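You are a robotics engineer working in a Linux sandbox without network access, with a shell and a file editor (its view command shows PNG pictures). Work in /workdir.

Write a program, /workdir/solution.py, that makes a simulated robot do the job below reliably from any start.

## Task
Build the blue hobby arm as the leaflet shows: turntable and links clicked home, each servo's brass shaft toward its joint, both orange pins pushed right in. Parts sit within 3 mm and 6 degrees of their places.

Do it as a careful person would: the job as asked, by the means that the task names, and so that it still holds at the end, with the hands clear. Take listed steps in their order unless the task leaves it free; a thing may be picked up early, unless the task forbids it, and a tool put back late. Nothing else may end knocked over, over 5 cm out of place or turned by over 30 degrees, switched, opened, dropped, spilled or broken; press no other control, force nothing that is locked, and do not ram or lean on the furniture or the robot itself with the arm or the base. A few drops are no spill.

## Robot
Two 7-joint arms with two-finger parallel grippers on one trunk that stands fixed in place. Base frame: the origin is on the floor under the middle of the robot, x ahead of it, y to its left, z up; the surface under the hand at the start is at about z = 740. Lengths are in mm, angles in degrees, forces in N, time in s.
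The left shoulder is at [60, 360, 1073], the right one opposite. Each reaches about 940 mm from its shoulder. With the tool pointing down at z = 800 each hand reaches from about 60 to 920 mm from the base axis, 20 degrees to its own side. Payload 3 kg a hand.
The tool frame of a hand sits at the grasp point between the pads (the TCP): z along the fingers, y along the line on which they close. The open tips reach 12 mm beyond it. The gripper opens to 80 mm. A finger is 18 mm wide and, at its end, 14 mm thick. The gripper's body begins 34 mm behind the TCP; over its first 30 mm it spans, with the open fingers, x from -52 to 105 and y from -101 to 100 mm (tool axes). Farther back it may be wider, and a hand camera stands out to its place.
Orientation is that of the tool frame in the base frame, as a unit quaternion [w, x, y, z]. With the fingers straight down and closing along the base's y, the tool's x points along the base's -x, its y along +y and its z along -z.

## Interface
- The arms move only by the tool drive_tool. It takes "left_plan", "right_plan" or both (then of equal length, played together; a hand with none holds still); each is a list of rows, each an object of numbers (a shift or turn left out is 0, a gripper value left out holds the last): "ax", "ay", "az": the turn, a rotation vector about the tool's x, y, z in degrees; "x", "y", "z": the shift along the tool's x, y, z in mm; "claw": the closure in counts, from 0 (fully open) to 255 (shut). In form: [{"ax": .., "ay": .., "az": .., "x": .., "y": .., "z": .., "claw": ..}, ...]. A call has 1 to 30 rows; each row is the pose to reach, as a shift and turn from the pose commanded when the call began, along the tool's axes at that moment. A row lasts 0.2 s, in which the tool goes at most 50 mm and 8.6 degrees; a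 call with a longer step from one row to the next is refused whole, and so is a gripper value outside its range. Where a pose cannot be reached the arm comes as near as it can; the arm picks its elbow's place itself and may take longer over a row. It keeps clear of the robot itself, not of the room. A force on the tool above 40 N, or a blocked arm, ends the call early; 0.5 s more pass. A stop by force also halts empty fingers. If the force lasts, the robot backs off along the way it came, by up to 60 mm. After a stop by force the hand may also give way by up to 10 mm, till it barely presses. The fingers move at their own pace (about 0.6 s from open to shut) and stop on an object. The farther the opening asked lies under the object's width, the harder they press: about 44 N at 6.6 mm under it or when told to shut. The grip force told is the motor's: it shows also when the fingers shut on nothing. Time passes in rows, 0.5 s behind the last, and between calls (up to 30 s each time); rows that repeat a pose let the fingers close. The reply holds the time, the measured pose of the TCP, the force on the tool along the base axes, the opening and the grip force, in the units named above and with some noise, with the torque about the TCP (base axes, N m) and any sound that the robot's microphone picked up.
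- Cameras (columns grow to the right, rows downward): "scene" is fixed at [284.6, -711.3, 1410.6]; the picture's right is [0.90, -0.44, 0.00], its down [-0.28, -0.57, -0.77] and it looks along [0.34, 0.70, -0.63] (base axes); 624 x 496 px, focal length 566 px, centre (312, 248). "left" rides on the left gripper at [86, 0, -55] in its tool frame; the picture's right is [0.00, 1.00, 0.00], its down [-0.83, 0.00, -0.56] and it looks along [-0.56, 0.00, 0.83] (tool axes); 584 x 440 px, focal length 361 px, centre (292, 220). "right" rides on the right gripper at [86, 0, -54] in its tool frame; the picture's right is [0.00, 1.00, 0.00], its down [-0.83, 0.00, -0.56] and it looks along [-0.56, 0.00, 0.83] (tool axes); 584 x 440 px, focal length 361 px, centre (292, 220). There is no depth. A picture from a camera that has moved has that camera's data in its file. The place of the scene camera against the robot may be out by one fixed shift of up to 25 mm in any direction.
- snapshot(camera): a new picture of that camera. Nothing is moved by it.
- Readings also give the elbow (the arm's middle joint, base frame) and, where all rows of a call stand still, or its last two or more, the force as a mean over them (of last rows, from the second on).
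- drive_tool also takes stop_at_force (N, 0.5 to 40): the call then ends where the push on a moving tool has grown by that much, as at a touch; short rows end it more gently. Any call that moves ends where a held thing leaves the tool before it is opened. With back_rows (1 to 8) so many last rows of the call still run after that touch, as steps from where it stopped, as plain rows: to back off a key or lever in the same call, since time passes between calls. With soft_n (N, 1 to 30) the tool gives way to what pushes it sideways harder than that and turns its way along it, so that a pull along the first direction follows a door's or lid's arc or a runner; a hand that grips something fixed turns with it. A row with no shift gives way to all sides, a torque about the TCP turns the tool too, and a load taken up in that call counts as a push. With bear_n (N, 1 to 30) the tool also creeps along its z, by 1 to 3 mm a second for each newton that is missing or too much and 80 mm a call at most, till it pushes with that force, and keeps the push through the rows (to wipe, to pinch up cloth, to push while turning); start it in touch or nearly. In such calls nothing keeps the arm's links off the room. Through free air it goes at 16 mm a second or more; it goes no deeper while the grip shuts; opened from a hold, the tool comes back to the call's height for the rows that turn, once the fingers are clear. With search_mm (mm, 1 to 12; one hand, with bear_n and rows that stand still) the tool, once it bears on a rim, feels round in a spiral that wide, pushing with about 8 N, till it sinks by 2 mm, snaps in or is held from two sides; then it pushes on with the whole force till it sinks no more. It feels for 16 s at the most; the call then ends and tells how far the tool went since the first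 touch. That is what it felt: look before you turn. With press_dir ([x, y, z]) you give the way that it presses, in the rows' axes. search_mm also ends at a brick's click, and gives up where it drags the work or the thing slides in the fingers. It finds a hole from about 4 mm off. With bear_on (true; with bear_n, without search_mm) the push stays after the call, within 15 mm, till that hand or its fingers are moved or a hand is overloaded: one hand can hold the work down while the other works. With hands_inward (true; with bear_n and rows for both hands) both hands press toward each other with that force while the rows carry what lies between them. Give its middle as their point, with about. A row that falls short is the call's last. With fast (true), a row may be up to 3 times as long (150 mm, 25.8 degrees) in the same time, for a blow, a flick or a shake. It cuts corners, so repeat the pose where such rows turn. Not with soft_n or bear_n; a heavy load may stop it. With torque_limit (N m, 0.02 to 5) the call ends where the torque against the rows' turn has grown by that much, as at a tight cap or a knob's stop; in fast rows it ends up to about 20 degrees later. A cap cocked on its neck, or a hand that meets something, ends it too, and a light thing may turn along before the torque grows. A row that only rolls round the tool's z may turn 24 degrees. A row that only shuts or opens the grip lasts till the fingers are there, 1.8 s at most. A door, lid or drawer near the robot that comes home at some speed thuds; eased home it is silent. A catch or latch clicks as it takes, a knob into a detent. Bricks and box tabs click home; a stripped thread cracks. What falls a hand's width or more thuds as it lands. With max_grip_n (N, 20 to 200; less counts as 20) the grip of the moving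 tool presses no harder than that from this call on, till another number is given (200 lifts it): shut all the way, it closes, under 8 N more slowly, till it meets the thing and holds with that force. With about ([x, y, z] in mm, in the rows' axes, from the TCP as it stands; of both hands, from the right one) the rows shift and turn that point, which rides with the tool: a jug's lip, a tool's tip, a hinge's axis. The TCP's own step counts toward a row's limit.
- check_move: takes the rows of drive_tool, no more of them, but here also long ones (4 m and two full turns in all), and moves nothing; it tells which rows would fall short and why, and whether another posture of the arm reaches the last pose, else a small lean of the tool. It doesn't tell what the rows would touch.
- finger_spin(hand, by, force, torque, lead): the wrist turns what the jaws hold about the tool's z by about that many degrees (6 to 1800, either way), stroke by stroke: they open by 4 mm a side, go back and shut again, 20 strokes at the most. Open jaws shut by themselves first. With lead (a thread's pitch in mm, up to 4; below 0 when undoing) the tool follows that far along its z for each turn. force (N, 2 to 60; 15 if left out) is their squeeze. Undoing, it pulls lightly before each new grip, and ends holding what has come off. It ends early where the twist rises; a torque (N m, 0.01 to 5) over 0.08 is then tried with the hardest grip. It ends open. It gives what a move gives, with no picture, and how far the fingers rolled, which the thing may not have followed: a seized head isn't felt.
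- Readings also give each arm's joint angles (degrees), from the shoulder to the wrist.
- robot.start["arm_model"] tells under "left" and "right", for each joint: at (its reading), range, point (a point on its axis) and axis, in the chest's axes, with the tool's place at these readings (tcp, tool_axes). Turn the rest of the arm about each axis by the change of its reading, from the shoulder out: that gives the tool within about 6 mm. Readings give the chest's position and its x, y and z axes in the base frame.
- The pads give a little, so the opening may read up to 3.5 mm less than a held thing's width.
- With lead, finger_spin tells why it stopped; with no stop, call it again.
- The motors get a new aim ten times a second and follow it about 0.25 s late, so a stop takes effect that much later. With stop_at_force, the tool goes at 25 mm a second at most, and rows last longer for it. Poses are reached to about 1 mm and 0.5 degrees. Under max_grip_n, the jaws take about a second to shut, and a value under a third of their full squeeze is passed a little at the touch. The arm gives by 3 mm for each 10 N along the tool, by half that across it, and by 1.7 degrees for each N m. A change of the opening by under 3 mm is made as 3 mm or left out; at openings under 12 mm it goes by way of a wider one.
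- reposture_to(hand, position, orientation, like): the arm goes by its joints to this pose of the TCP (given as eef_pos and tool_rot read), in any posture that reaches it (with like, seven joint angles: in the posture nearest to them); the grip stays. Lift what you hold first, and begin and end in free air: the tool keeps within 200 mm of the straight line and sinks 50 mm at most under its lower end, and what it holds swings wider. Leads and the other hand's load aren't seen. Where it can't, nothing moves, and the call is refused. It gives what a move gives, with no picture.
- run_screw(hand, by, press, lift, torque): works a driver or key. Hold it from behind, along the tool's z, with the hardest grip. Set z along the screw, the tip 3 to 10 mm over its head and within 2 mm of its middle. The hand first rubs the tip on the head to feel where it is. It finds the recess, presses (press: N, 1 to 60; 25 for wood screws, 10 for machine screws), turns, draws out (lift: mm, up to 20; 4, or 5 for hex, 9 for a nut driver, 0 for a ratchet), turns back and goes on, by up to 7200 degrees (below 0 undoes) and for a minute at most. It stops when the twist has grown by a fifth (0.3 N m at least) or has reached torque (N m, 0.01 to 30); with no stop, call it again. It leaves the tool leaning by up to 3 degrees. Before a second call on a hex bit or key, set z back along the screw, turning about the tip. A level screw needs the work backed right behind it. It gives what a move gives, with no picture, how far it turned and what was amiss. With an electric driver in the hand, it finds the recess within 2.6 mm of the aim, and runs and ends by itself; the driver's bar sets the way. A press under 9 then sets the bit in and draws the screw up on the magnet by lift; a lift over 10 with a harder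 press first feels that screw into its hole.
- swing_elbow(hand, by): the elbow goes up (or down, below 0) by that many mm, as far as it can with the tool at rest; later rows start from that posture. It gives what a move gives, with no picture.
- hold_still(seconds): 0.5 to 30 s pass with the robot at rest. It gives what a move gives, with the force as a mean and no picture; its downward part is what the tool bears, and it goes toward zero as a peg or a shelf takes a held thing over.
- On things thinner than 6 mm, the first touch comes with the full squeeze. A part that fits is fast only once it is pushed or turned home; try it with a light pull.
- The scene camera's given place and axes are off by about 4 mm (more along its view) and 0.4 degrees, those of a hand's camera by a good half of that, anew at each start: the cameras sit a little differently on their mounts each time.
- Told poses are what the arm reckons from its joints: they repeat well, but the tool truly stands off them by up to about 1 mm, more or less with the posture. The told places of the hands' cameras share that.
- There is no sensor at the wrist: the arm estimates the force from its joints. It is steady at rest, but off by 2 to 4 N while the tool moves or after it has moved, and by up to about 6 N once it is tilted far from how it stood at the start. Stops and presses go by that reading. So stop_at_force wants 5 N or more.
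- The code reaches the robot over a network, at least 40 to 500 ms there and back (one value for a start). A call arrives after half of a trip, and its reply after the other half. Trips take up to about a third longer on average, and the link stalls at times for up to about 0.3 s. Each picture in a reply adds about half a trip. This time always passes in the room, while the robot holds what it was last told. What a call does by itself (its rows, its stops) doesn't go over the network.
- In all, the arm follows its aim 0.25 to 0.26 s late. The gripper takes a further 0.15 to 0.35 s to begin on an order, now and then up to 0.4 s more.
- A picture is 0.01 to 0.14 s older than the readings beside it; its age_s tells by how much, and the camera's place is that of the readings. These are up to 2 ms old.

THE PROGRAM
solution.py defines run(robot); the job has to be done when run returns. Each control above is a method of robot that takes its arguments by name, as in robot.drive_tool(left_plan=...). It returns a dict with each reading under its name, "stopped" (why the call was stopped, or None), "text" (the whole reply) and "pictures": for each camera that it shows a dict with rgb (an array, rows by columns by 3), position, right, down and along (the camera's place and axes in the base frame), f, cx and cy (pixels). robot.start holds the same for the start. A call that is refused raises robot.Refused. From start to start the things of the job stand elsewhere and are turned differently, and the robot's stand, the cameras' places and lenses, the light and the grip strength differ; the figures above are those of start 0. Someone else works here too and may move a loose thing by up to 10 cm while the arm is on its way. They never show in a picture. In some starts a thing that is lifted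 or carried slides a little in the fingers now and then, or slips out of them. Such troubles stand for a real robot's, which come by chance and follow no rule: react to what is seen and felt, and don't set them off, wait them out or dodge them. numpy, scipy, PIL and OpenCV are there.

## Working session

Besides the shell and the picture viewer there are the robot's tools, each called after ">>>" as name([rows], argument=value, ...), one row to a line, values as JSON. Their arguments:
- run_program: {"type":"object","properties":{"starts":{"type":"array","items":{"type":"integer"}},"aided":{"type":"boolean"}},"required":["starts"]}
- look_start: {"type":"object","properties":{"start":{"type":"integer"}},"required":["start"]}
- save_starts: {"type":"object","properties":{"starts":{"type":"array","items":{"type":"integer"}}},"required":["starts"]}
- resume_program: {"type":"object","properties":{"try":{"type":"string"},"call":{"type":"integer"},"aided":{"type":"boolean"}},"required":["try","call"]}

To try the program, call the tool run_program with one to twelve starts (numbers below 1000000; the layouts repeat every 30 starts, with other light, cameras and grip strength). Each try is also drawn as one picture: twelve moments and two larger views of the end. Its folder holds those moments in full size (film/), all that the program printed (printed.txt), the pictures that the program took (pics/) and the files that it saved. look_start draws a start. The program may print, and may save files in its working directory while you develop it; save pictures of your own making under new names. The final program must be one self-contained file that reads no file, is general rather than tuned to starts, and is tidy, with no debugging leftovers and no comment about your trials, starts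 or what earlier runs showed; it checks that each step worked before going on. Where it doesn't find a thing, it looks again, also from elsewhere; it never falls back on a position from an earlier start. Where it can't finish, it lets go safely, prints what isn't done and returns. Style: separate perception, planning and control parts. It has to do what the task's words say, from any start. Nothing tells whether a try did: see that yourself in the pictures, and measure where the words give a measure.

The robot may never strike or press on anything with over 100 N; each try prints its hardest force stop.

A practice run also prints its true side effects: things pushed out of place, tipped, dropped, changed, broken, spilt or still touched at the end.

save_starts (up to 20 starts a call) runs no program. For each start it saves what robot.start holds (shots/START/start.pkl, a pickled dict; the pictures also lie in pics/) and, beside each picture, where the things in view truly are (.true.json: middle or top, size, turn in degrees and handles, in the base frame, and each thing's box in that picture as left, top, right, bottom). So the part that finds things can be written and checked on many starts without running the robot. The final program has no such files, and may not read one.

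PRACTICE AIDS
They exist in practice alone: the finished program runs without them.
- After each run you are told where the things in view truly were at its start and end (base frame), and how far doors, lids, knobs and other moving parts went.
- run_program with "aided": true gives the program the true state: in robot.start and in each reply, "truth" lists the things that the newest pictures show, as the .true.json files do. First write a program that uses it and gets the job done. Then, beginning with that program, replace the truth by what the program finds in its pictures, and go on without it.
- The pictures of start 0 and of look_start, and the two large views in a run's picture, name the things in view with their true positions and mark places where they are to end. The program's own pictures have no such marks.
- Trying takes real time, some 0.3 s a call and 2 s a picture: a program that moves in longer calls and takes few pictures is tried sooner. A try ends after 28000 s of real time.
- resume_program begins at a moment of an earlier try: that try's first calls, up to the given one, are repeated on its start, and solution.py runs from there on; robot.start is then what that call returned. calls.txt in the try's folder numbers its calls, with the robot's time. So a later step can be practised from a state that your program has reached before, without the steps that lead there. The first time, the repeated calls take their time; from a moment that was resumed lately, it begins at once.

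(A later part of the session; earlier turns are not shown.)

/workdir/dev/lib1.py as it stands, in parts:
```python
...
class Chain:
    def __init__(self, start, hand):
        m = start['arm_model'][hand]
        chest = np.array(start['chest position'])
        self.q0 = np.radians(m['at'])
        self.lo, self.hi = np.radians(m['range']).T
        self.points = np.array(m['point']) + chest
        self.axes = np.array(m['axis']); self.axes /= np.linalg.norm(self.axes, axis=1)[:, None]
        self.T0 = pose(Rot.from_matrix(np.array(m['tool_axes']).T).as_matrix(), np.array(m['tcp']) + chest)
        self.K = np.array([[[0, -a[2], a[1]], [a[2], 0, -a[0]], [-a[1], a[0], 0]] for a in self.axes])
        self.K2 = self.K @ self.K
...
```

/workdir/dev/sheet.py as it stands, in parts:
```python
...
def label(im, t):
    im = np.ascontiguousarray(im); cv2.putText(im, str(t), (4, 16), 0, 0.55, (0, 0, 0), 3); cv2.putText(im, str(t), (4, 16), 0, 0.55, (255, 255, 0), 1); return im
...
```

View /workdir/m.png

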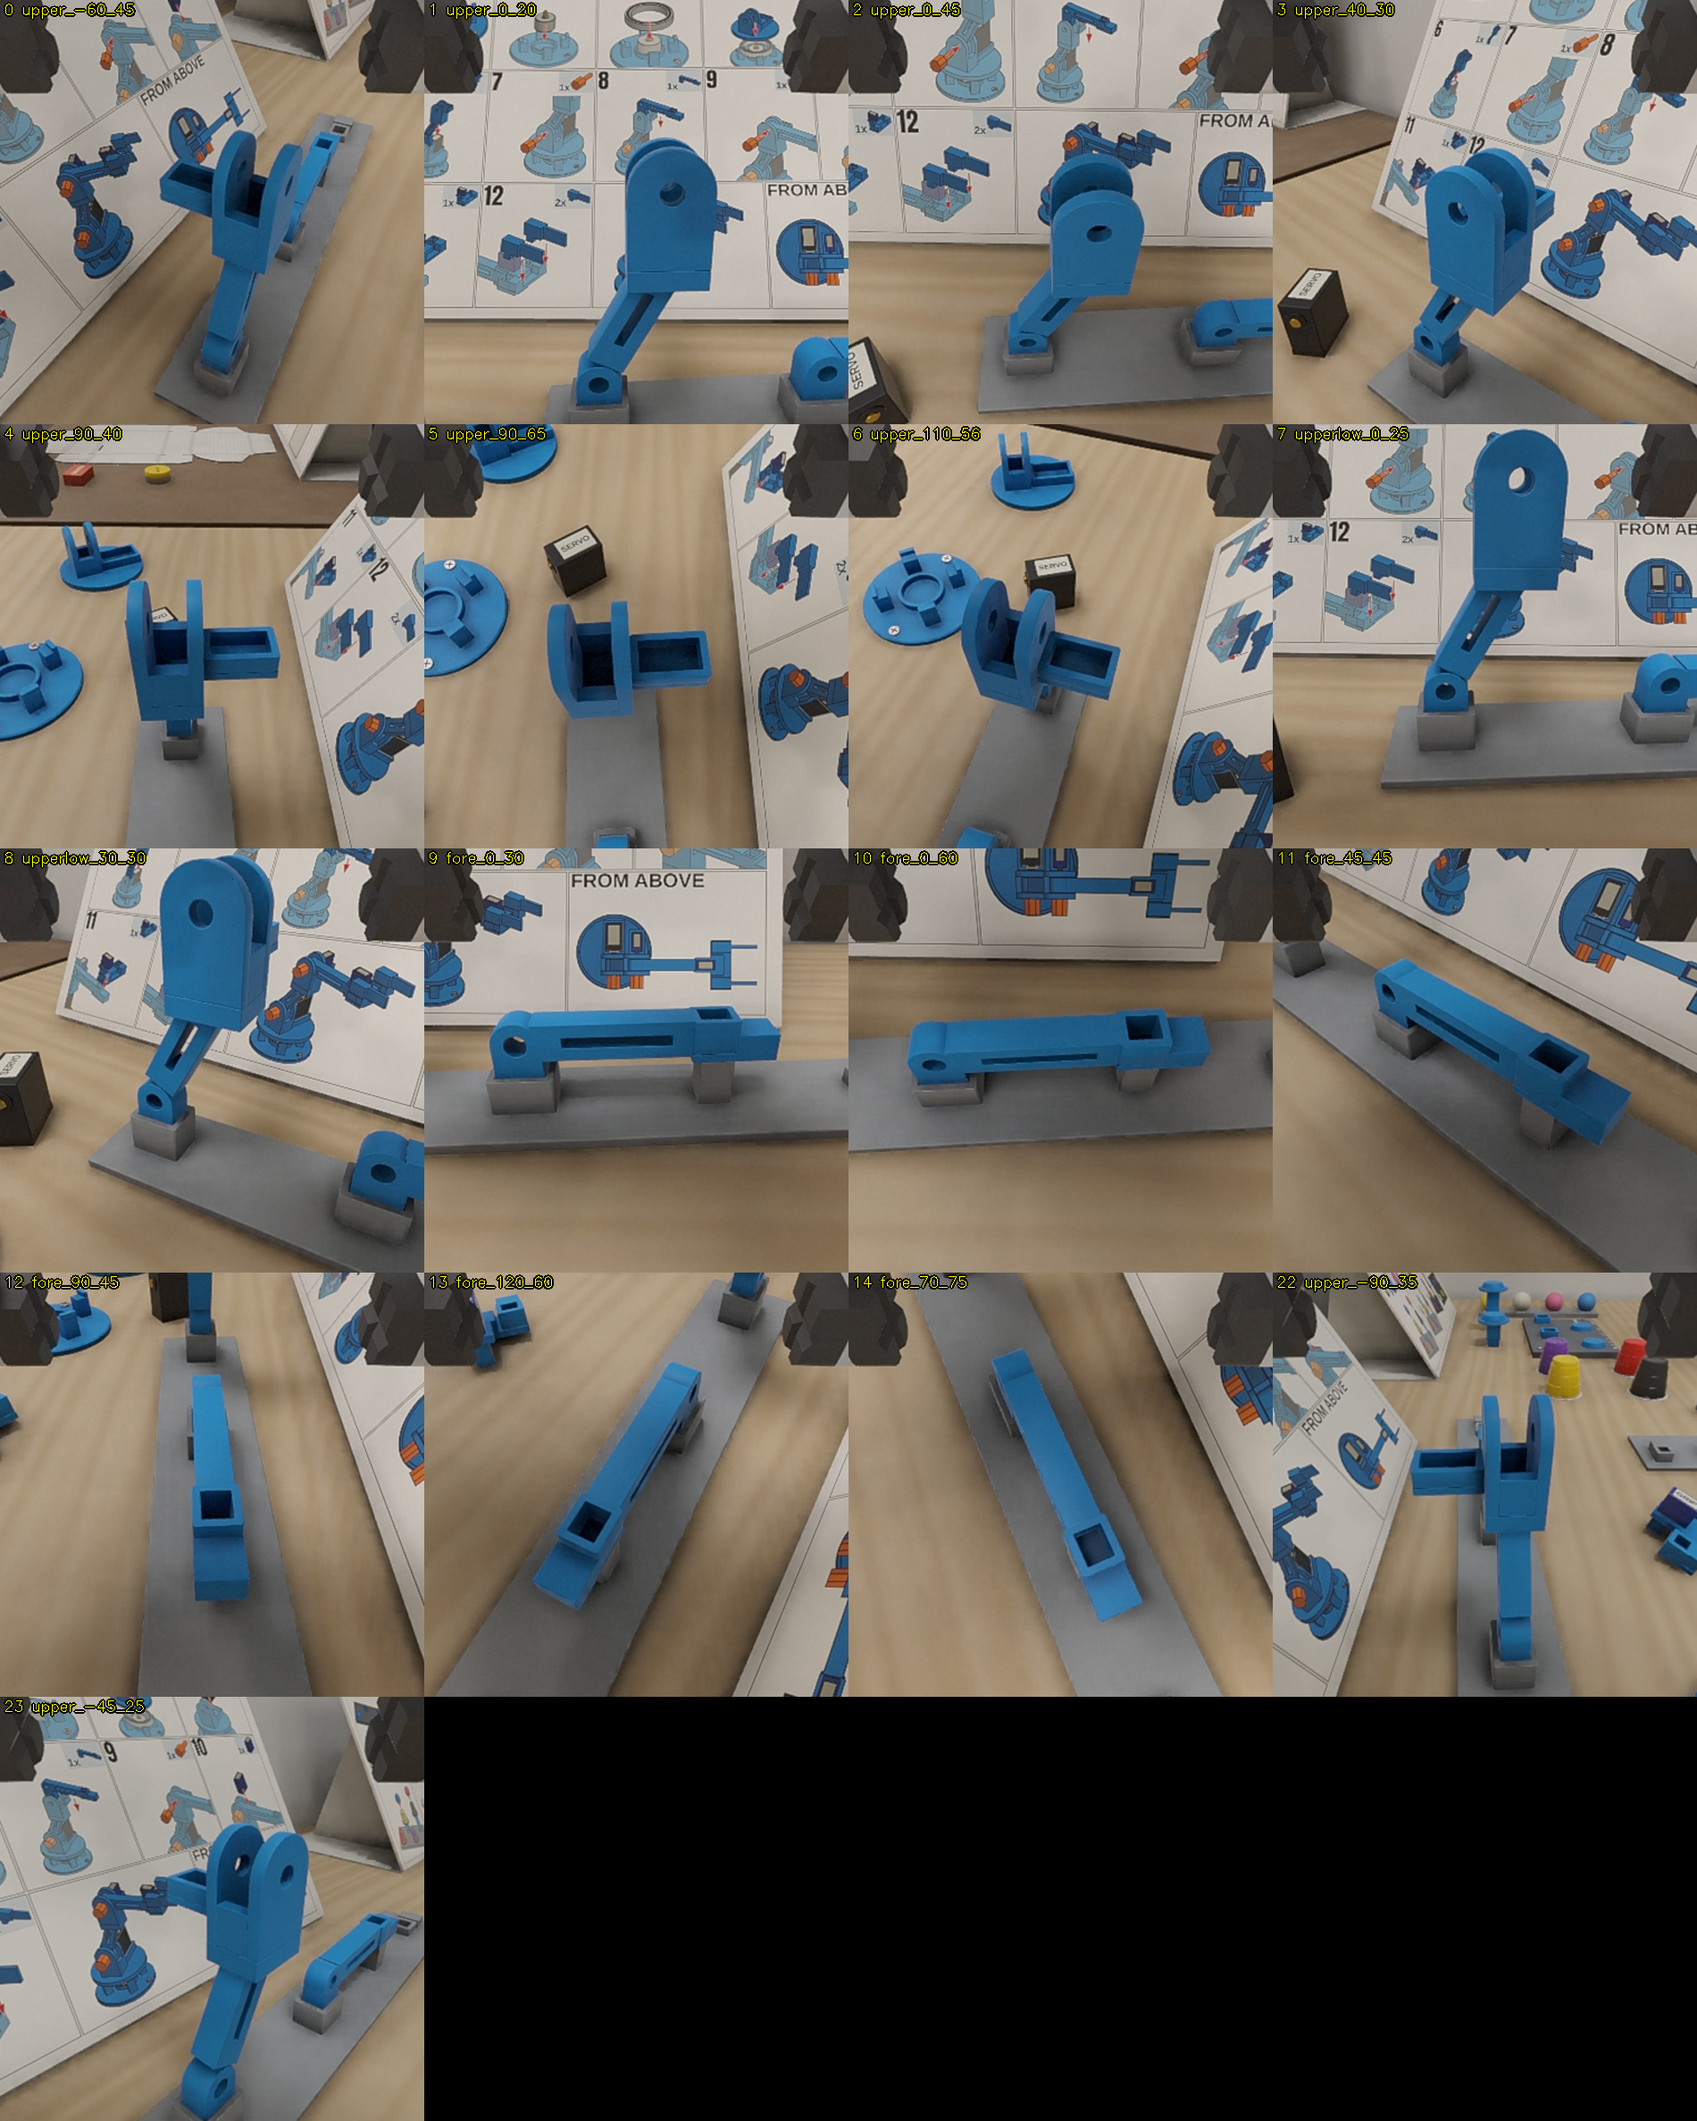

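View /workdir/m2.png

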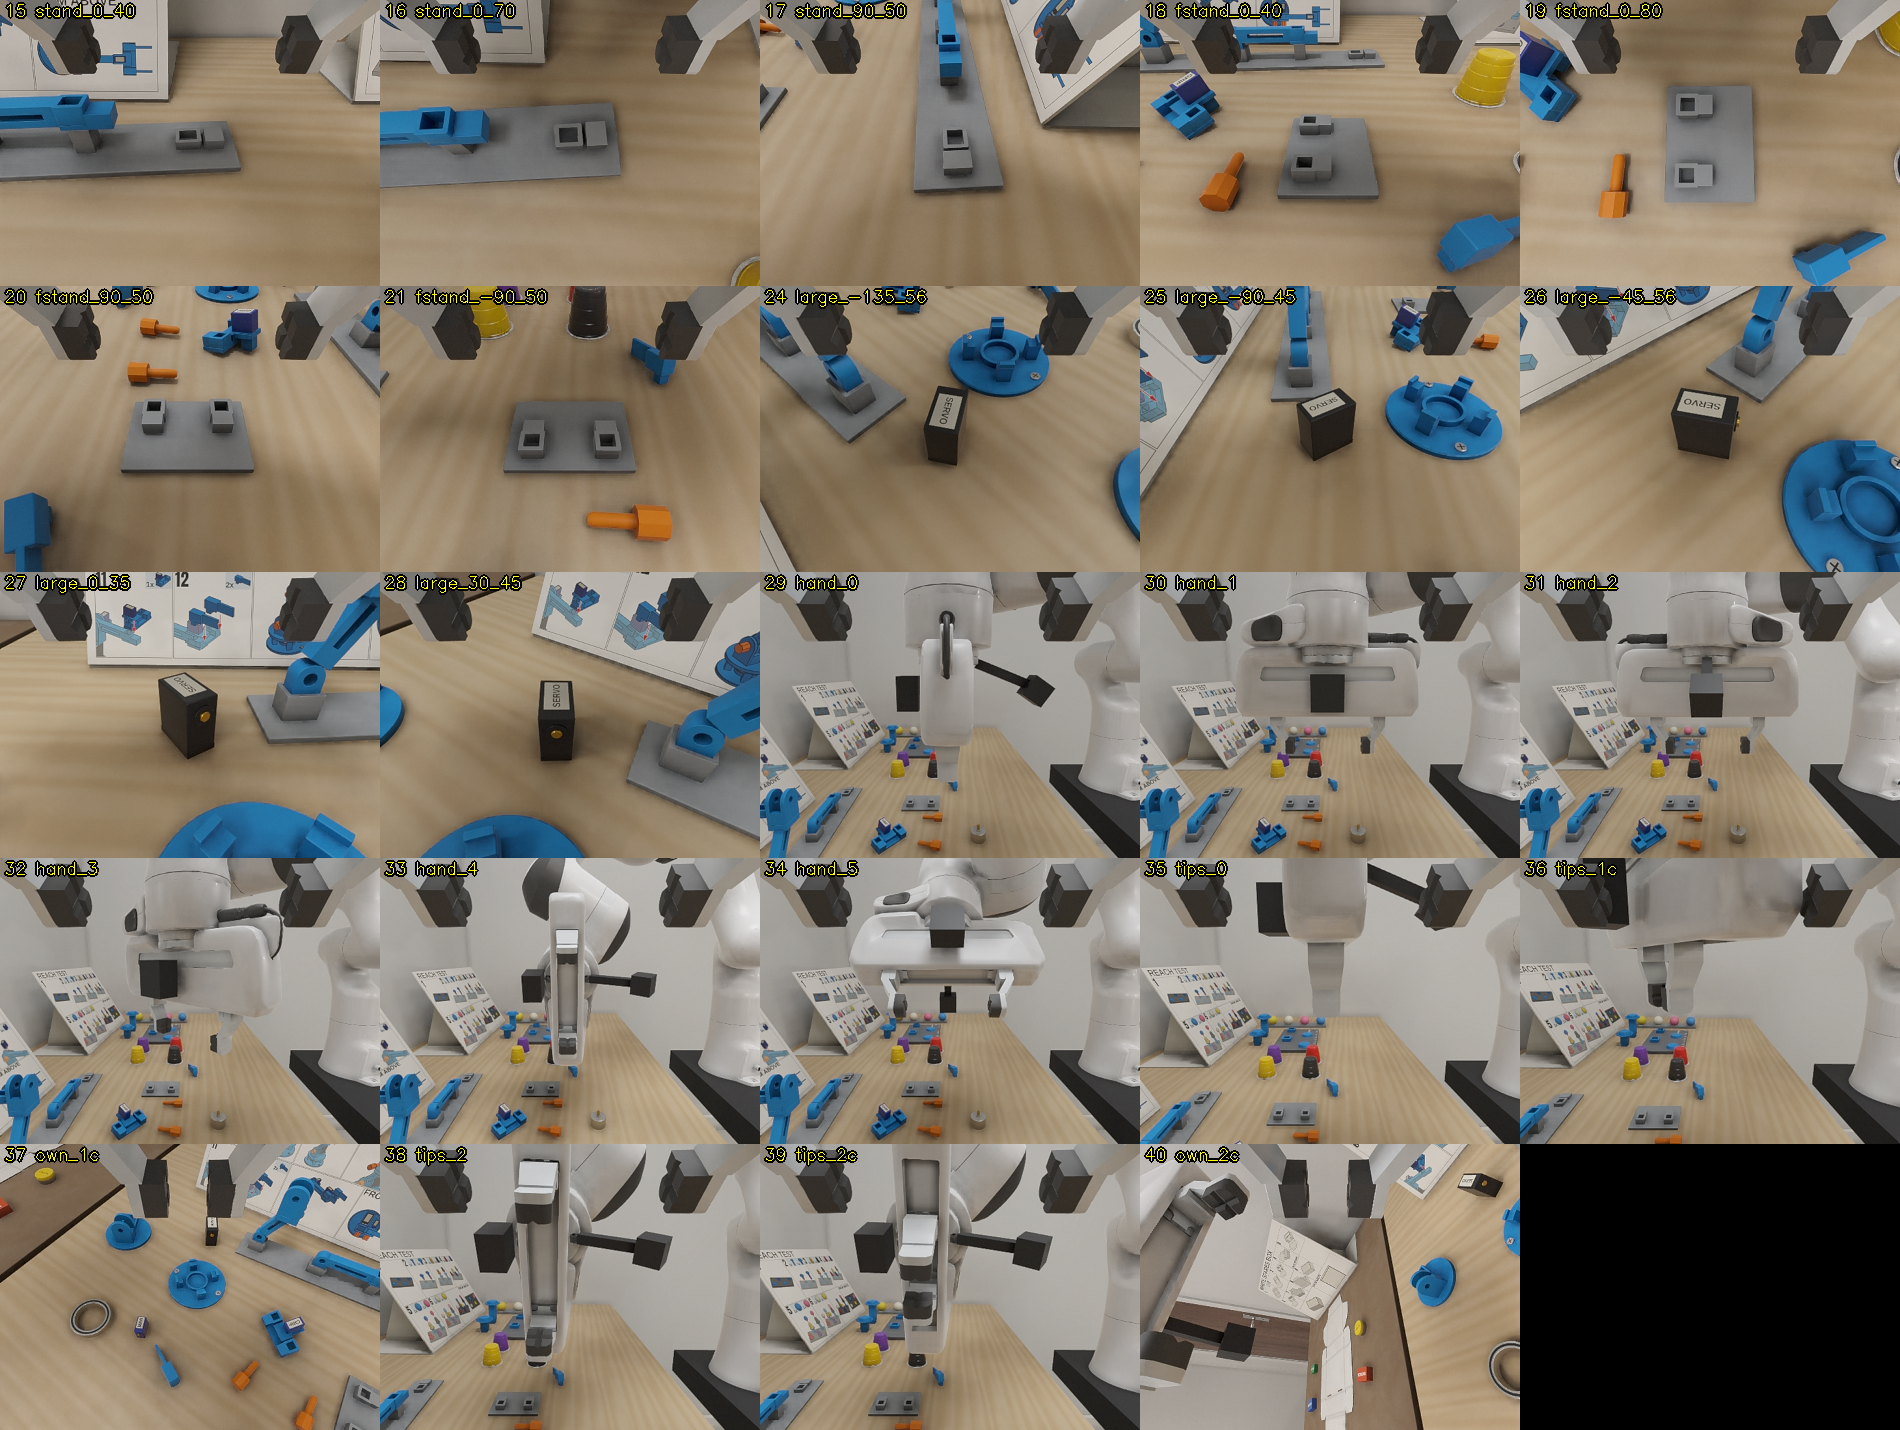

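View /workdir/m3.png

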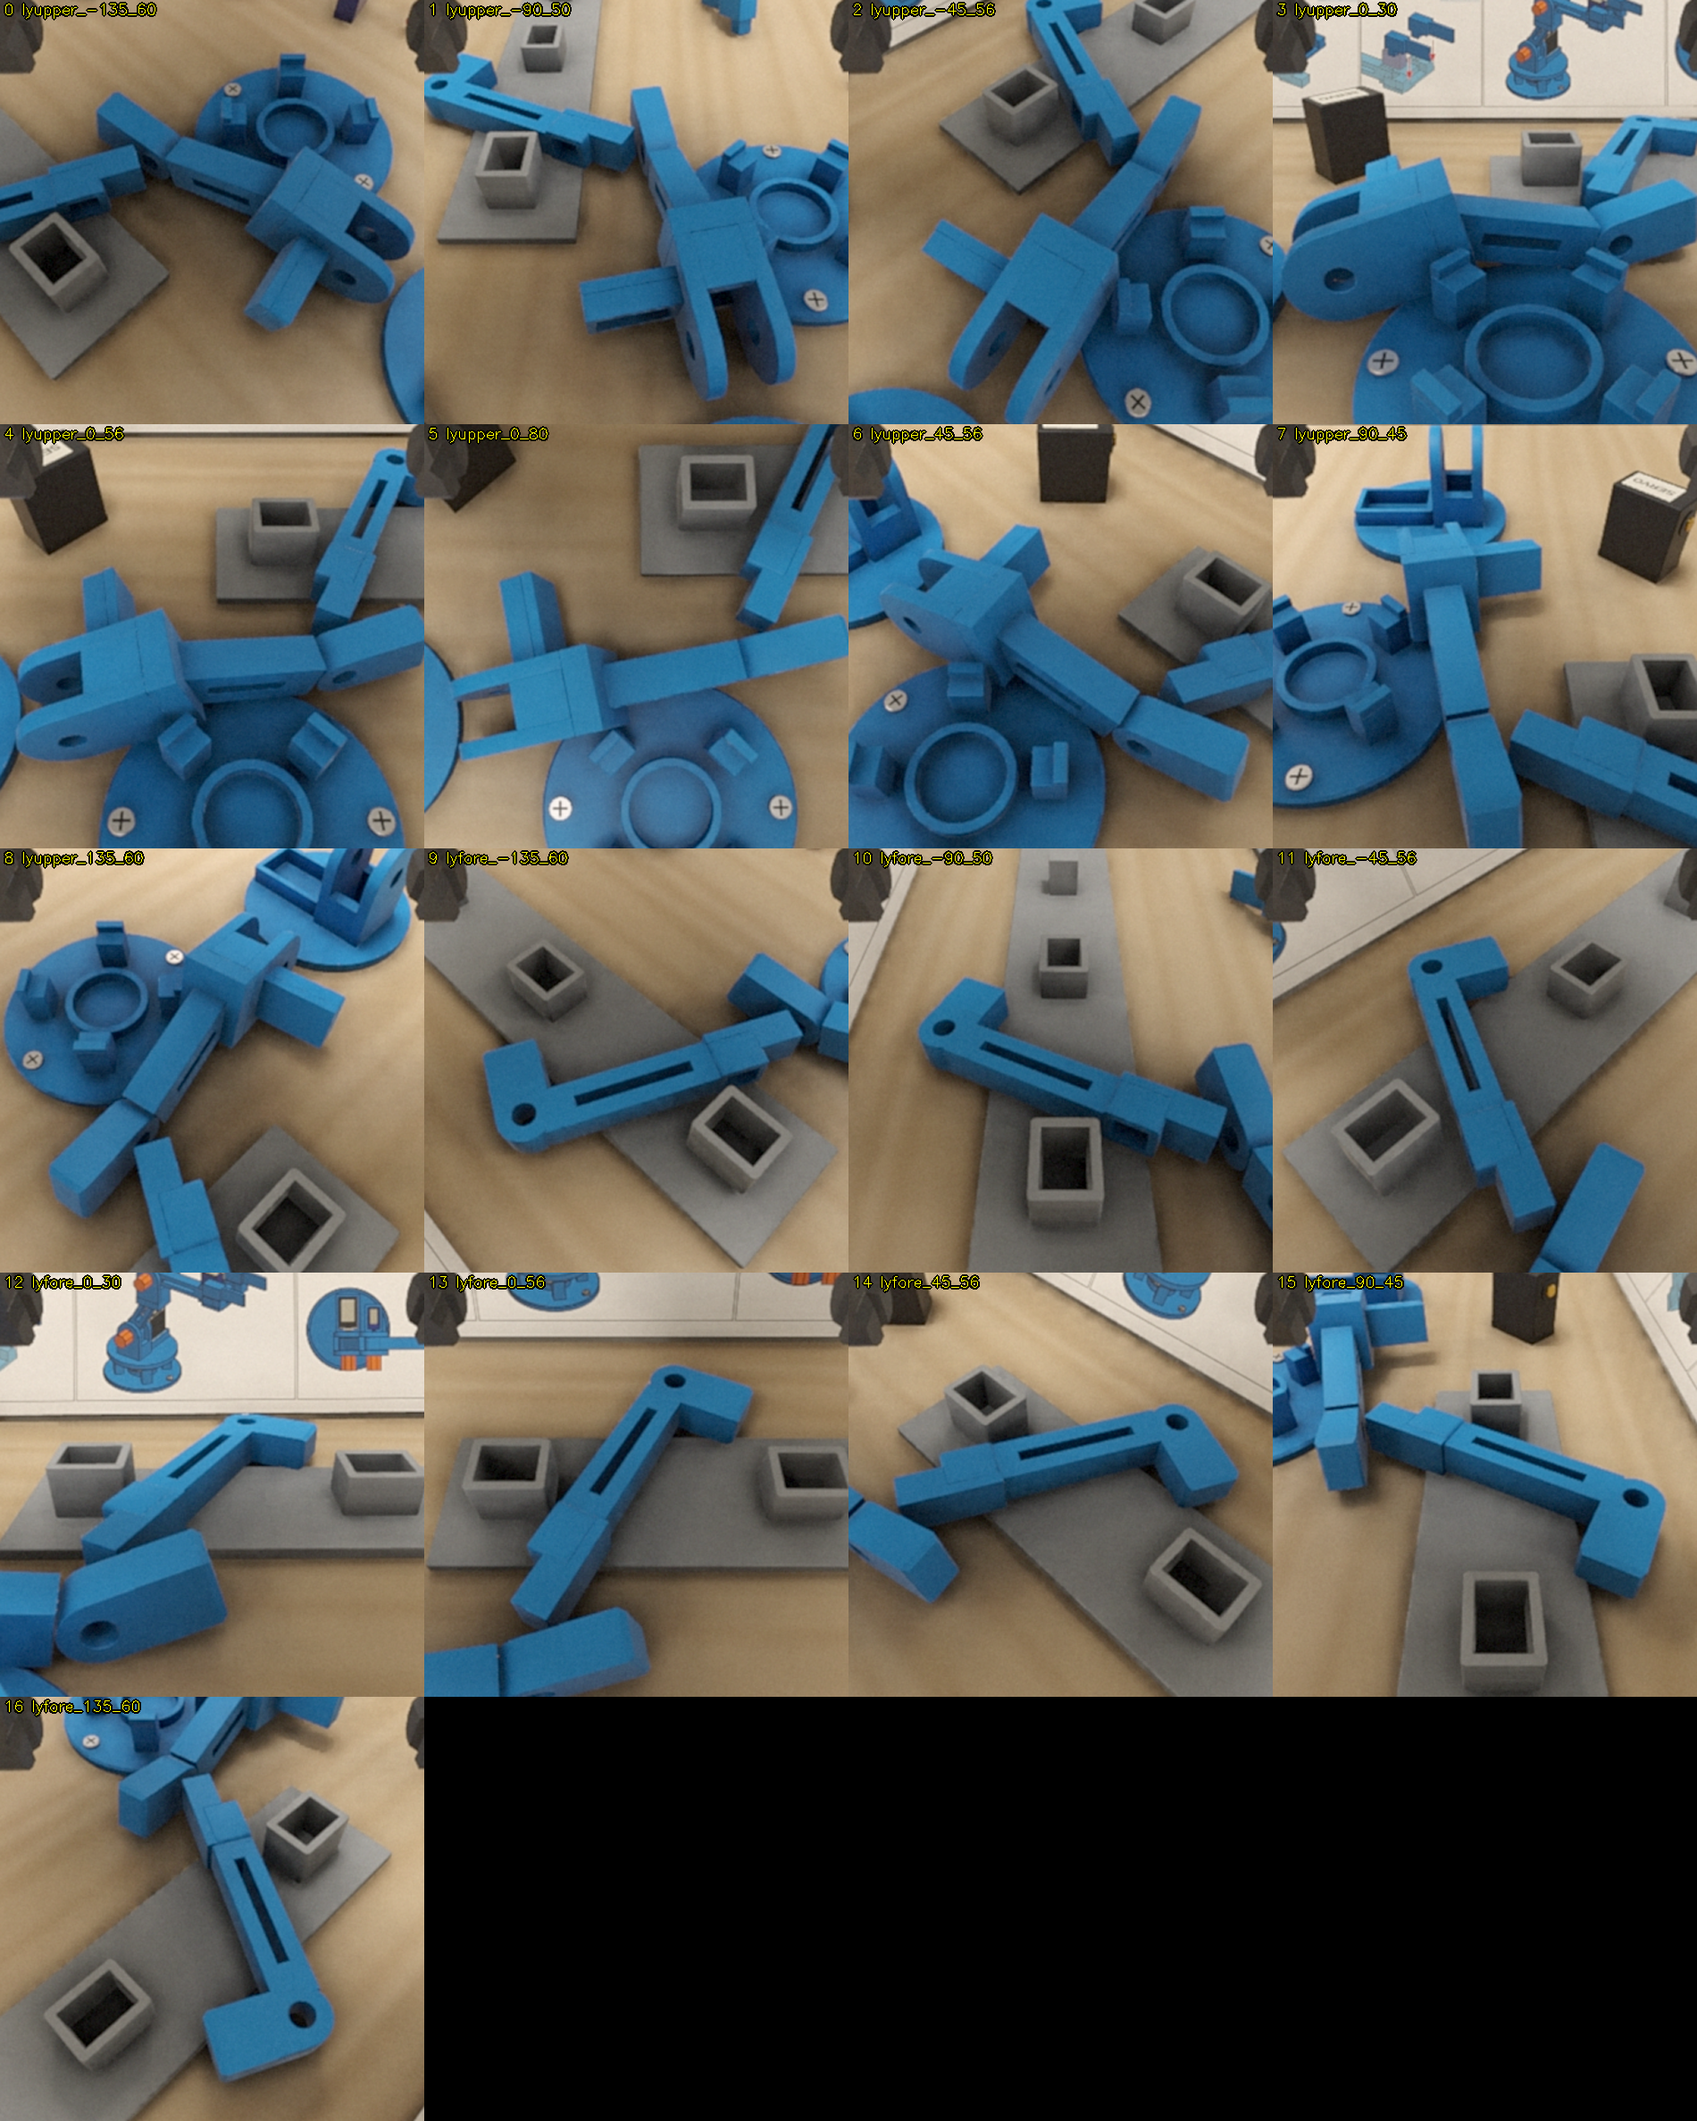

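```bash
cd /workdir; cat > src/a_head.py <<'EOF'
"""Builds the blue hobby arm of the leaflet with a two-armed robot.

The file has five parts: geometry, the kit's shapes, perception, planning and
control. Lengths are in mm, forces in N and angles in degrees unless a name
says otherwise. A pose is a 4 x 4 matrix.
"""
import math
from functools import cached_property

import cv2
import numpy as np
from scipy import ndimage
from scipy.spatial import cKDTree
from scipy.spatial.transform import Rotation
EOF
cat > src/b_geometry.py <<'EOF'


# ============================================================== GEOMETRY

X, Y, Z = np.eye(3)


def unit(v):
    v = np.asarray(v, float)
    return v / np.maximum(np.linalg.norm(v, axis=-1, keepdims=True), 1e-12)


def pose(rotation=None, position=(0, 0, 0)):
    out = np.eye(4)
    if rotation is not None:
        out[:3, :3] = rotation
    out[:3, 3] = position
    return out


def shift(*offset):
    return pose(None, np.ravel(offset))


def turn(axis, degrees):
    return pose(Rotation.from_rotvec(unit(axis) * math.radians(degrees)).as_matrix())


def inverse(poses):
    out = np.zeros_like(poses)
    back = np.swapaxes(poses[..., :3, :3], -1, -2)
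    out[..., :3, :3] = back
    out[..., :3, 3] = -(back @ poses[..., :3, 3:])[..., 0]
    out[..., 3, 3] = 1
    return out


def apply(poses, points):
    """Points moved by one pose (n x 3) or by each of m poses (m x n x 3)."""
    return points @ np.swapaxes(poses[..., :3, :3], -1, -2) + poses[..., None, :3, 3]


def nudged(start, step, centre):
    """A pose shifted by step[:3] and turned about a centre by step[3:] (radians)."""
    spin = Rotation.from_rotvec(step[3:]).as_matrix()
    return pose(spin, centre - spin @ centre + step[:3]) @ start


def angle_between(a, b):
    """The turn from one pose to another."""
    trace = (a[..., :3, :3] * b[..., :3, :3]).sum((-1, -2))
    return np.degrees(np.arccos(np.clip((trace - 1) / 2, -1, 1)))


def blend(a, b, share):
    """The pose that lies a share of the straight way from a to b."""
    spin = Rotation.from_matrix(a[:3, :3].T @ b[:3, :3]).as_rotvec()
    return pose(a[:3, :3] @ Rotation.from_rotvec(spin * share).as_matrix(),
                a[:3, 3] + (b[:3, 3] - a[:3, 3]) * share)


def circle(radius, count, phase=0.0):
    angles = (np.arange(count) + phase) * 2 * np.pi / count
    return radius * np.stack([np.cos(angles), np.sin(angles)], 1)


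def lifted(outline, height):
    return np.column_stack([outline, np.full(len(outline), float(height))])


class Solid:
    """A convex body between two parallel outlines, with the lines that it shows."""

    def __init__(self, bottom, top, colour, lines=(), barrels=()):
        self.bottom, self.top, self.colour = bottom, top, colour
        self.lines, self.barrels = list(lines), list(barrels)
        along = np.roll(bottom, -1, 0) - bottom
        up = unit(np.cross(along[0], along[1]))
        self.normals = np.vstack([unit(np.cross(along, top - bottom)), -up, up])
        self.offsets = (self.normals * np.vstack([bottom, bottom[:1], top[:1]])).sum(1)

    def moved(self, frame):
        return Solid(apply(frame, self.bottom), apply(frame, self.top), self.colour,
                     [apply(frame, line) for line in self.lines],
                     [(apply(frame, ends), radius) for ends, radius in self.barrels])

    def faces(self):
        count = len(self.bottom)
        sides = [np.array([self.bottom[i], self.bottom[(i + 1) % count],
                           self.top[(i + 1) % count], self.top[i]]) for i in range(count)]
        return sides + [self.bottom, self.top]


def closed(points):
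    return np.vstack([points, points[:1]])


def prism(outline, low, high, colour):
    bottom, top = lifted(outline, low), lifted(outline, high)
    lines = [closed(bottom), closed(top)] + [np.array(pair) for pair in zip(bottom, top)]
    return [Solid(bottom, top, colour, lines)]


def box(xs, ys, zs, colour):
    """A box; each extent is a pair of limits or a width about the origin."""
    (x0, x1), (y0, y1), (z0, z1) = [sorted(e) if np.ndim(e) else (-e / 2, e / 2) for e in (xs, ys, zs)]
    return prism(np.array([[x0, y0], [x1, y0], [x1, y1], [x0, y1]], float), z0, z1, colour)


def rim(radius, height):
    return closed(lifted(circle(radius, 72), height))


def rod(radius, low, high, colour, tip_radius=None, sides=16):
    tip = radius if tip_radius is None else tip_radius
    barrels = [(np.array([low * Z, high * Z]), radius)] if tip_radius is None else []
    return [Solid(lifted(circle(radius, sides), low), lifted(circle(tip, sides), high), colour,
                  [rim(radius, low), rim(tip, high)], barrels)]


def tube(inner, outer, low, high, colour, sides=16):
    near, far = circle(inner / math.cos(math.pi / sides), sides), circle(outer, sides)
    outlines = [np.array([near[i - 1], far[i - 1], far[i], near[i]]) for i in range(sides)]
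    solids = [Solid(lifted(outline, low), lifted(outline, high), colour) for outline in outlines]
    solids[0].lines = [rim(radius, height) for radius in (inner, outer) for height in (low, high)]
    solids[0].barrels = [(np.array([low * Z, high * Z]), outer)]
    return solids


def walls(outer_x, outer_y, inner_x, inner_y, zs, colour):
    """The four walls of a socket."""
    ox, oy, ix, iy = [e if np.ndim(e) else (-e / 2, e / 2) for e in (outer_x, outer_y, inner_x, inner_y)]
    return (box((ox[0], ix[0]), oy, zs, colour) + box((ix[1], ox[1]), oy, zs, colour)
            + box(ix, (oy[0], iy[0]), zs, colour) + box(ix, (iy[1], oy[1]), zs, colour))


def placed(frame, solids):
    return [solid.moved(frame) for solid in solids]


class Shape:
    """A rigid thing: a union of convex solids."""

    def __init__(self, solids):
        self.solids = solids
        self.normals = np.vstack([s.normals for s in solids]).astype(np.float32)
        self.offsets = np.concatenate([s.offsets for s in solids]).astype(np.float32)
        self.firsts = np.cumsum([0] + [len(s.offsets) for s in solids[:-1]])
        self.corners = np.vstack([np.vstack([s.bottom, s.top]) for s in solids])
        self.low, self.high = self.corners.min(0), self.corners.max(0)
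        self.centre = (self.low + self.high) / 2
        self.radius = np.linalg.norm(self.corners - self.centre, axis=1).max()
        self.segments = np.vstack([np.stack([line[:-1], line[1:]], 1) for s in solids for line in s.lines])
        self.barrels = [barrel for s in solids for barrel in s.barrels]

    def depths(self, points):
        """How far each point lies outside each solid (below 0: inside)."""
        above = points.astype(np.float32) @ self.normals.T - self.offsets
        return np.maximum.reduceat(above, self.firsts, axis=1)

    def depth(self, points):
        return self.depths(points).min(1)

    def hits(self, eye, points, shrink=0.0):
        """Where the rays from the eye first enter the shape, as shares of the
        way to the points (inf: nowhere), and which solid they enter."""
        gap = self.offsets - np.float32(shrink) - self.normals @ eye.astype(np.float32)
        rate = (points - eye).astype(np.float32) @ self.normals.T
        rate[np.abs(rate) < 1e-6] = 1e-6
        share = gap / rate
        enter = np.maximum.reduceat(np.where(rate < 0, share, np.float32(0)), self.firsts, axis=1)
        leave = np.minimum.reduceat(np.where(rate > 0, share, np.float32(np.inf)), self.firsts, axis=1)
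        enter[enter >= leave] = np.inf
        return enter.min(1), enter.argmin(1)

    @cached_property
    def crease_marks(self):
        """Points about 1.5 mm apart on the real creases: segment numbers and shares."""
        lengths = np.linalg.norm(self.segments[:, 1] - self.segments[:, 0], axis=1)
        ends = np.cumsum(lengths)
        at = np.arange(0.75, ends[-1], 1.5)
        index = np.searchsorted(ends, at)
        share = 1 - (ends[index] - at) / lengths[index]
        points, tangents = self.on_segments(index, share)
        side = unit(np.cross(tangents, [0.53, 0.31, 0.79]))
        around = circle(0.45, 24, 0.5)
        probes = points[:, None] + around[:, :1] * side[:, None] + around[:, 1:] * np.cross(tangents, side)[:, None]
        depths = np.vstack([self.depths(part) for part in np.array_split(probes.reshape(-1, 3), 24)])
        inside = (depths.min(1) < 0).reshape(-1, 24)
        colours = np.array([s.colour for s in self.solids])[depths.argmin(1)].reshape(-1, 24)
        filled = inside.sum(1)
        two_colours = np.where(inside, colours, -1).max(1) != np.where(inside, colours, 99).min(1)
        real = (filled < 23) & ((np.abs(filled - 12) > 1) | two_colours)
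        for i, j in sorted(cKDTree(points).query_pairs(0.8)):
            if real[i] and abs(tangents[i] @ tangents[j]) > 0.9:
                real[j] = False
        return index[real], share[real]

    def on_segments(self, index, share):
        start, end = self.segments[index, 0], self.segments[index, 1]
        return start + (end - start) * share[:, None], unit(end - start)

    @cached_property
    def creases(self):
        return self.on_segments(*self.crease_marks)

    def contours(self, eye):
        """Points and tangents of the lines along which round walls turn away from the eye."""
        points, tangents = [np.zeros((0, 3))], [np.zeros((0, 3))]
        for (start, end), radius in self.barrels:
            axis = unit(end - start)
            out = eye - start - axis * ((eye - start) @ axis)
            near = min(radius / max(np.linalg.norm(out), 1e-6), 1.0)
            count = int(np.linalg.norm(end - start) / 1.5 + 0.25)
            spine = start + (end - start) * ((np.arange(count) + 0.5) / max(count, 1))[:, None]
            for sign in (-1, 1):
                side = near * unit(out) + sign * math.sqrt(1 - near ** 2) * np.cross(axis, unit(out))
                points.append(spine + radius * side)
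                tangents.append(np.tile(axis, (count, 1)))
        return np.vstack(points), np.vstack(tangents)

    def skin(self, spacing):
        """Points on the outer surface, about so far apart, with normals and colours."""
        points, normals, colours = [], [], []
        for solid in self.solids:
            for face, normal in zip(solid.faces(), solid.normals):
                u = unit(face[1] - face[0])
                axes = np.array([u, np.cross(normal, u)])
                flat = (face - face[0]) @ axes.T
                ticks = [lo + (hi - lo) * (np.arange(n) + 0.5) / n for lo, hi in zip(flat.min(0), flat.max(0))
                         for n in [max(1, round((hi - lo) / spacing))]]
                grid = face[0] + np.stack(np.meshgrid(*ticks), -1).reshape(-1, 2) @ axes
                grid = grid[(grid @ solid.normals.T - solid.offsets).max(1) < 1e-3]
                points.append(grid)
                normals.append(np.tile(normal, (len(grid), 1)))
                colours.append(np.full(len(grid), solid.colour))
        points, normals, colours = np.vstack(points), np.vstack(normals), np.concatenate(colours)
        outer = self.depth(points + 0.2 * normals) > 0
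        return points[outer], normals[outer], colours[outer]
EOF
cat > dev/common.py <<'EOF'
import sys, glob, pickle, os, time
sys.path.insert(0, '/workdir/dev')
from sheet import sheet, label
import numpy as np
np.set_printoptions(precision=2, suppress=True, linewidth=200)
def load_src(g, upto='z'):
    for f in sorted(glob.glob('/workdir/src/*.py')):
        if os.path.basename(f)[0] <= upto:
            exec(compile(open(f).read(), f, 'exec'), g)
EOF
cat > dev/ortho.py <<'EOF'
from common import *
load_src(globals(), 'b')
def cam_of(v):
    return pose(np.array([v['right'], v['down'], v['along']]).T, v['position'])
def ortho(v, C, frame, xs, ys, sc=8, gamma=0.75, grid=5):
    """picture rectified onto the xy plane of frame"""
    u = np.arange(xs[0], xs[1], 1 / sc); w = np.arange(ys[1], ys[0], -1 / sc)
    P = np.stack(list(np.meshgrid(u, w)) + [np.zeros((len(w), len(u)))], -1).reshape(-1, 3)
    Q = apply(inverse(C) @ frame, P)
    px = (Q[:, :2] / Q[:, 2:] * v['f'] + [v['cx'] - .5, v['cy'] - .5]).reshape(len(w), len(u), 2).astype(np.float32)
    im = cv2.remap(v['rgb'], px, None, cv2.INTER_CUBIC)
    im = (255 * (im / 255.) ** gamma).astype(np.uint8)
    o = im.copy()
    for x in range(int(np.ceil(xs[0] / grid)) * grid, int(xs[1]) + 1, grid):
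        c = int(round((x - xs[0]) * sc)); cv2.line(o, (c, 0), (c, o.shape[0]), (255, 255, 255) if x % (2 * grid) else (255, 255, 0), 1)
    for y in range(int(np.ceil(ys[0] / grid)) * grid, int(ys[1]) + 1, grid):
        c = int(round((ys[1] - y) * sc)); cv2.line(o, (0, c), (o.shape[1], c), (255, 255, 255) if y % (2 * grid) else (255, 255, 0), 1)
    im = cv2.addWeighted(im, 0.75, o, 0.25, 0)
    for x in range(int(np.ceil(xs[0] / 10)) * 10, int(xs[1]) + 1, 10):
        cv2.putText(im, str(x), (int((x - xs[0]) * sc) - 8, im.shape[0] - 4), 0, 0.4, (255, 255, 0), 1)
    for y in range(int(np.ceil(ys[0] / 10)) * 10, int(ys[1]) + 1, 10):
        cv2.putText(im, str(y), (2, int((ys[1] - y) * sc) + 4), 0, 0.4, (255, 255, 0), 1)
    return im
def load(run): return pickle.load(open(f'/workdir/runs/{run}/views.pkl', 'rb'))[0]
EOF
cat > dev/t1.py <<'EOF'
from ortho import *
V = load('006_start25')
# screw heads: brightest grey blobs on the blue disc
pts = []
for v in V[:7]:
    im = v['rgb'].astype(float); blue = (im[..., 2] > im[..., 0] * 1.5)
    filled = ndimage.binary_fill_holes(ndimage.binary_closing(blue, iterations=1))
    lab, n = ndimage.label(filled & ~blue)
    cs = [(np.array(ndimage.center_of_mass(lab == i))[::-1]) for i in range(1, n + 1) if 100 < (lab == i).sum() < 600]
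    C = cam_of(v)
    for c in cs:
        d = C[:3, :3] @ np.r_[(c + .5 - [292, 220]) / 361, 1]
        print(v['name'], c, C[:3, 3] + d * (746.5 - C[2, 3]) / d[2], C[:3,3]+d * (744 - C[2, 3]) / d[2])
for v in V[:40:4]:
    print((inverse(v['T']['right']) @ cam_of(v))[:3].ravel().round(3))
EOF
python3 dev/t1.py
```

```text
base_-135_60 [212.14 185.49] [618.75  52.55 746.5 ] [617.51  52.16 744.  ]
base_-90_45 [267.62 152.56] [620.55  52.08 746.5 ] [620.34  50.38 744.  ]
base_-45_56 [332.88 153.74] [621.45  53.5  746.5 ] [622.44  52.94 744.  ]
base_0_35 [192.79 200.16] [621.88 -23.34 746.5 ] [625.11 -24.47 744.  ]
base_0_35 [369.32 200.92] [622.12  55.17 746.5 ] [625.36  56.04 744.  ]
base_45_56 [230.6  128.93] [620.01 -22.05 746.5 ] [620.97 -21.73 744.  ]
base_90_45 [325.59 124.93] [618.27 -21.43 746.5 ] [618.   -19.95 744.  ]
base_135_60 [391.9 166.9] [617.59 -23.06 746.5 ] [616.37 -22.89 744.  ]
[ -0.    -0.83  -0.56  85.89   1.    -0.    -0.     0.11   0.    -0.56   0.83 -54.56]
[ -0.    -0.83  -0.56  85.65   1.    -0.    -0.     0.08  -0.    -0.56   0.83 -55.35]
[ -0.    -0.83  -0.56  85.57   1.    -0.    -0.     0.63   0.    -0.56   0.83 -54.52]
[ -0.    -0.83  -0.56  85.37   1.    -0.    -0.    -0.    -0.    -0.56   0.83 -54.95]
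[ -0.    -0.83  -0.56  85.89   1.     0.    -0.     0.25   0.    -0.56   0.83 -55.19]
[ -0.    -0.83  -0.56  85.54   1.    -0.     0.    -0.2   -0.    -0.56   0.83 -55.13]
[ -0.    -0.83  -0.56  85.66   1.    -0.    -0.     0.06   0.    -0.56   0.83 -55.32]
[ -0.    -0.83  -0.56  85.78   1.    -0.     0.    -0.34  -0.    -0.56   0.83 -55.21]
[ -0.    -0.83  -0.56  85.66   1.    -0.    -0.    -0.02   0.    -0.56   0.83 -55.59]
[ -0.    -0.83  -0.56  85.95   1.    -0.    -0.     0.03  -0.    -0.56   0.83 -55.12]
```

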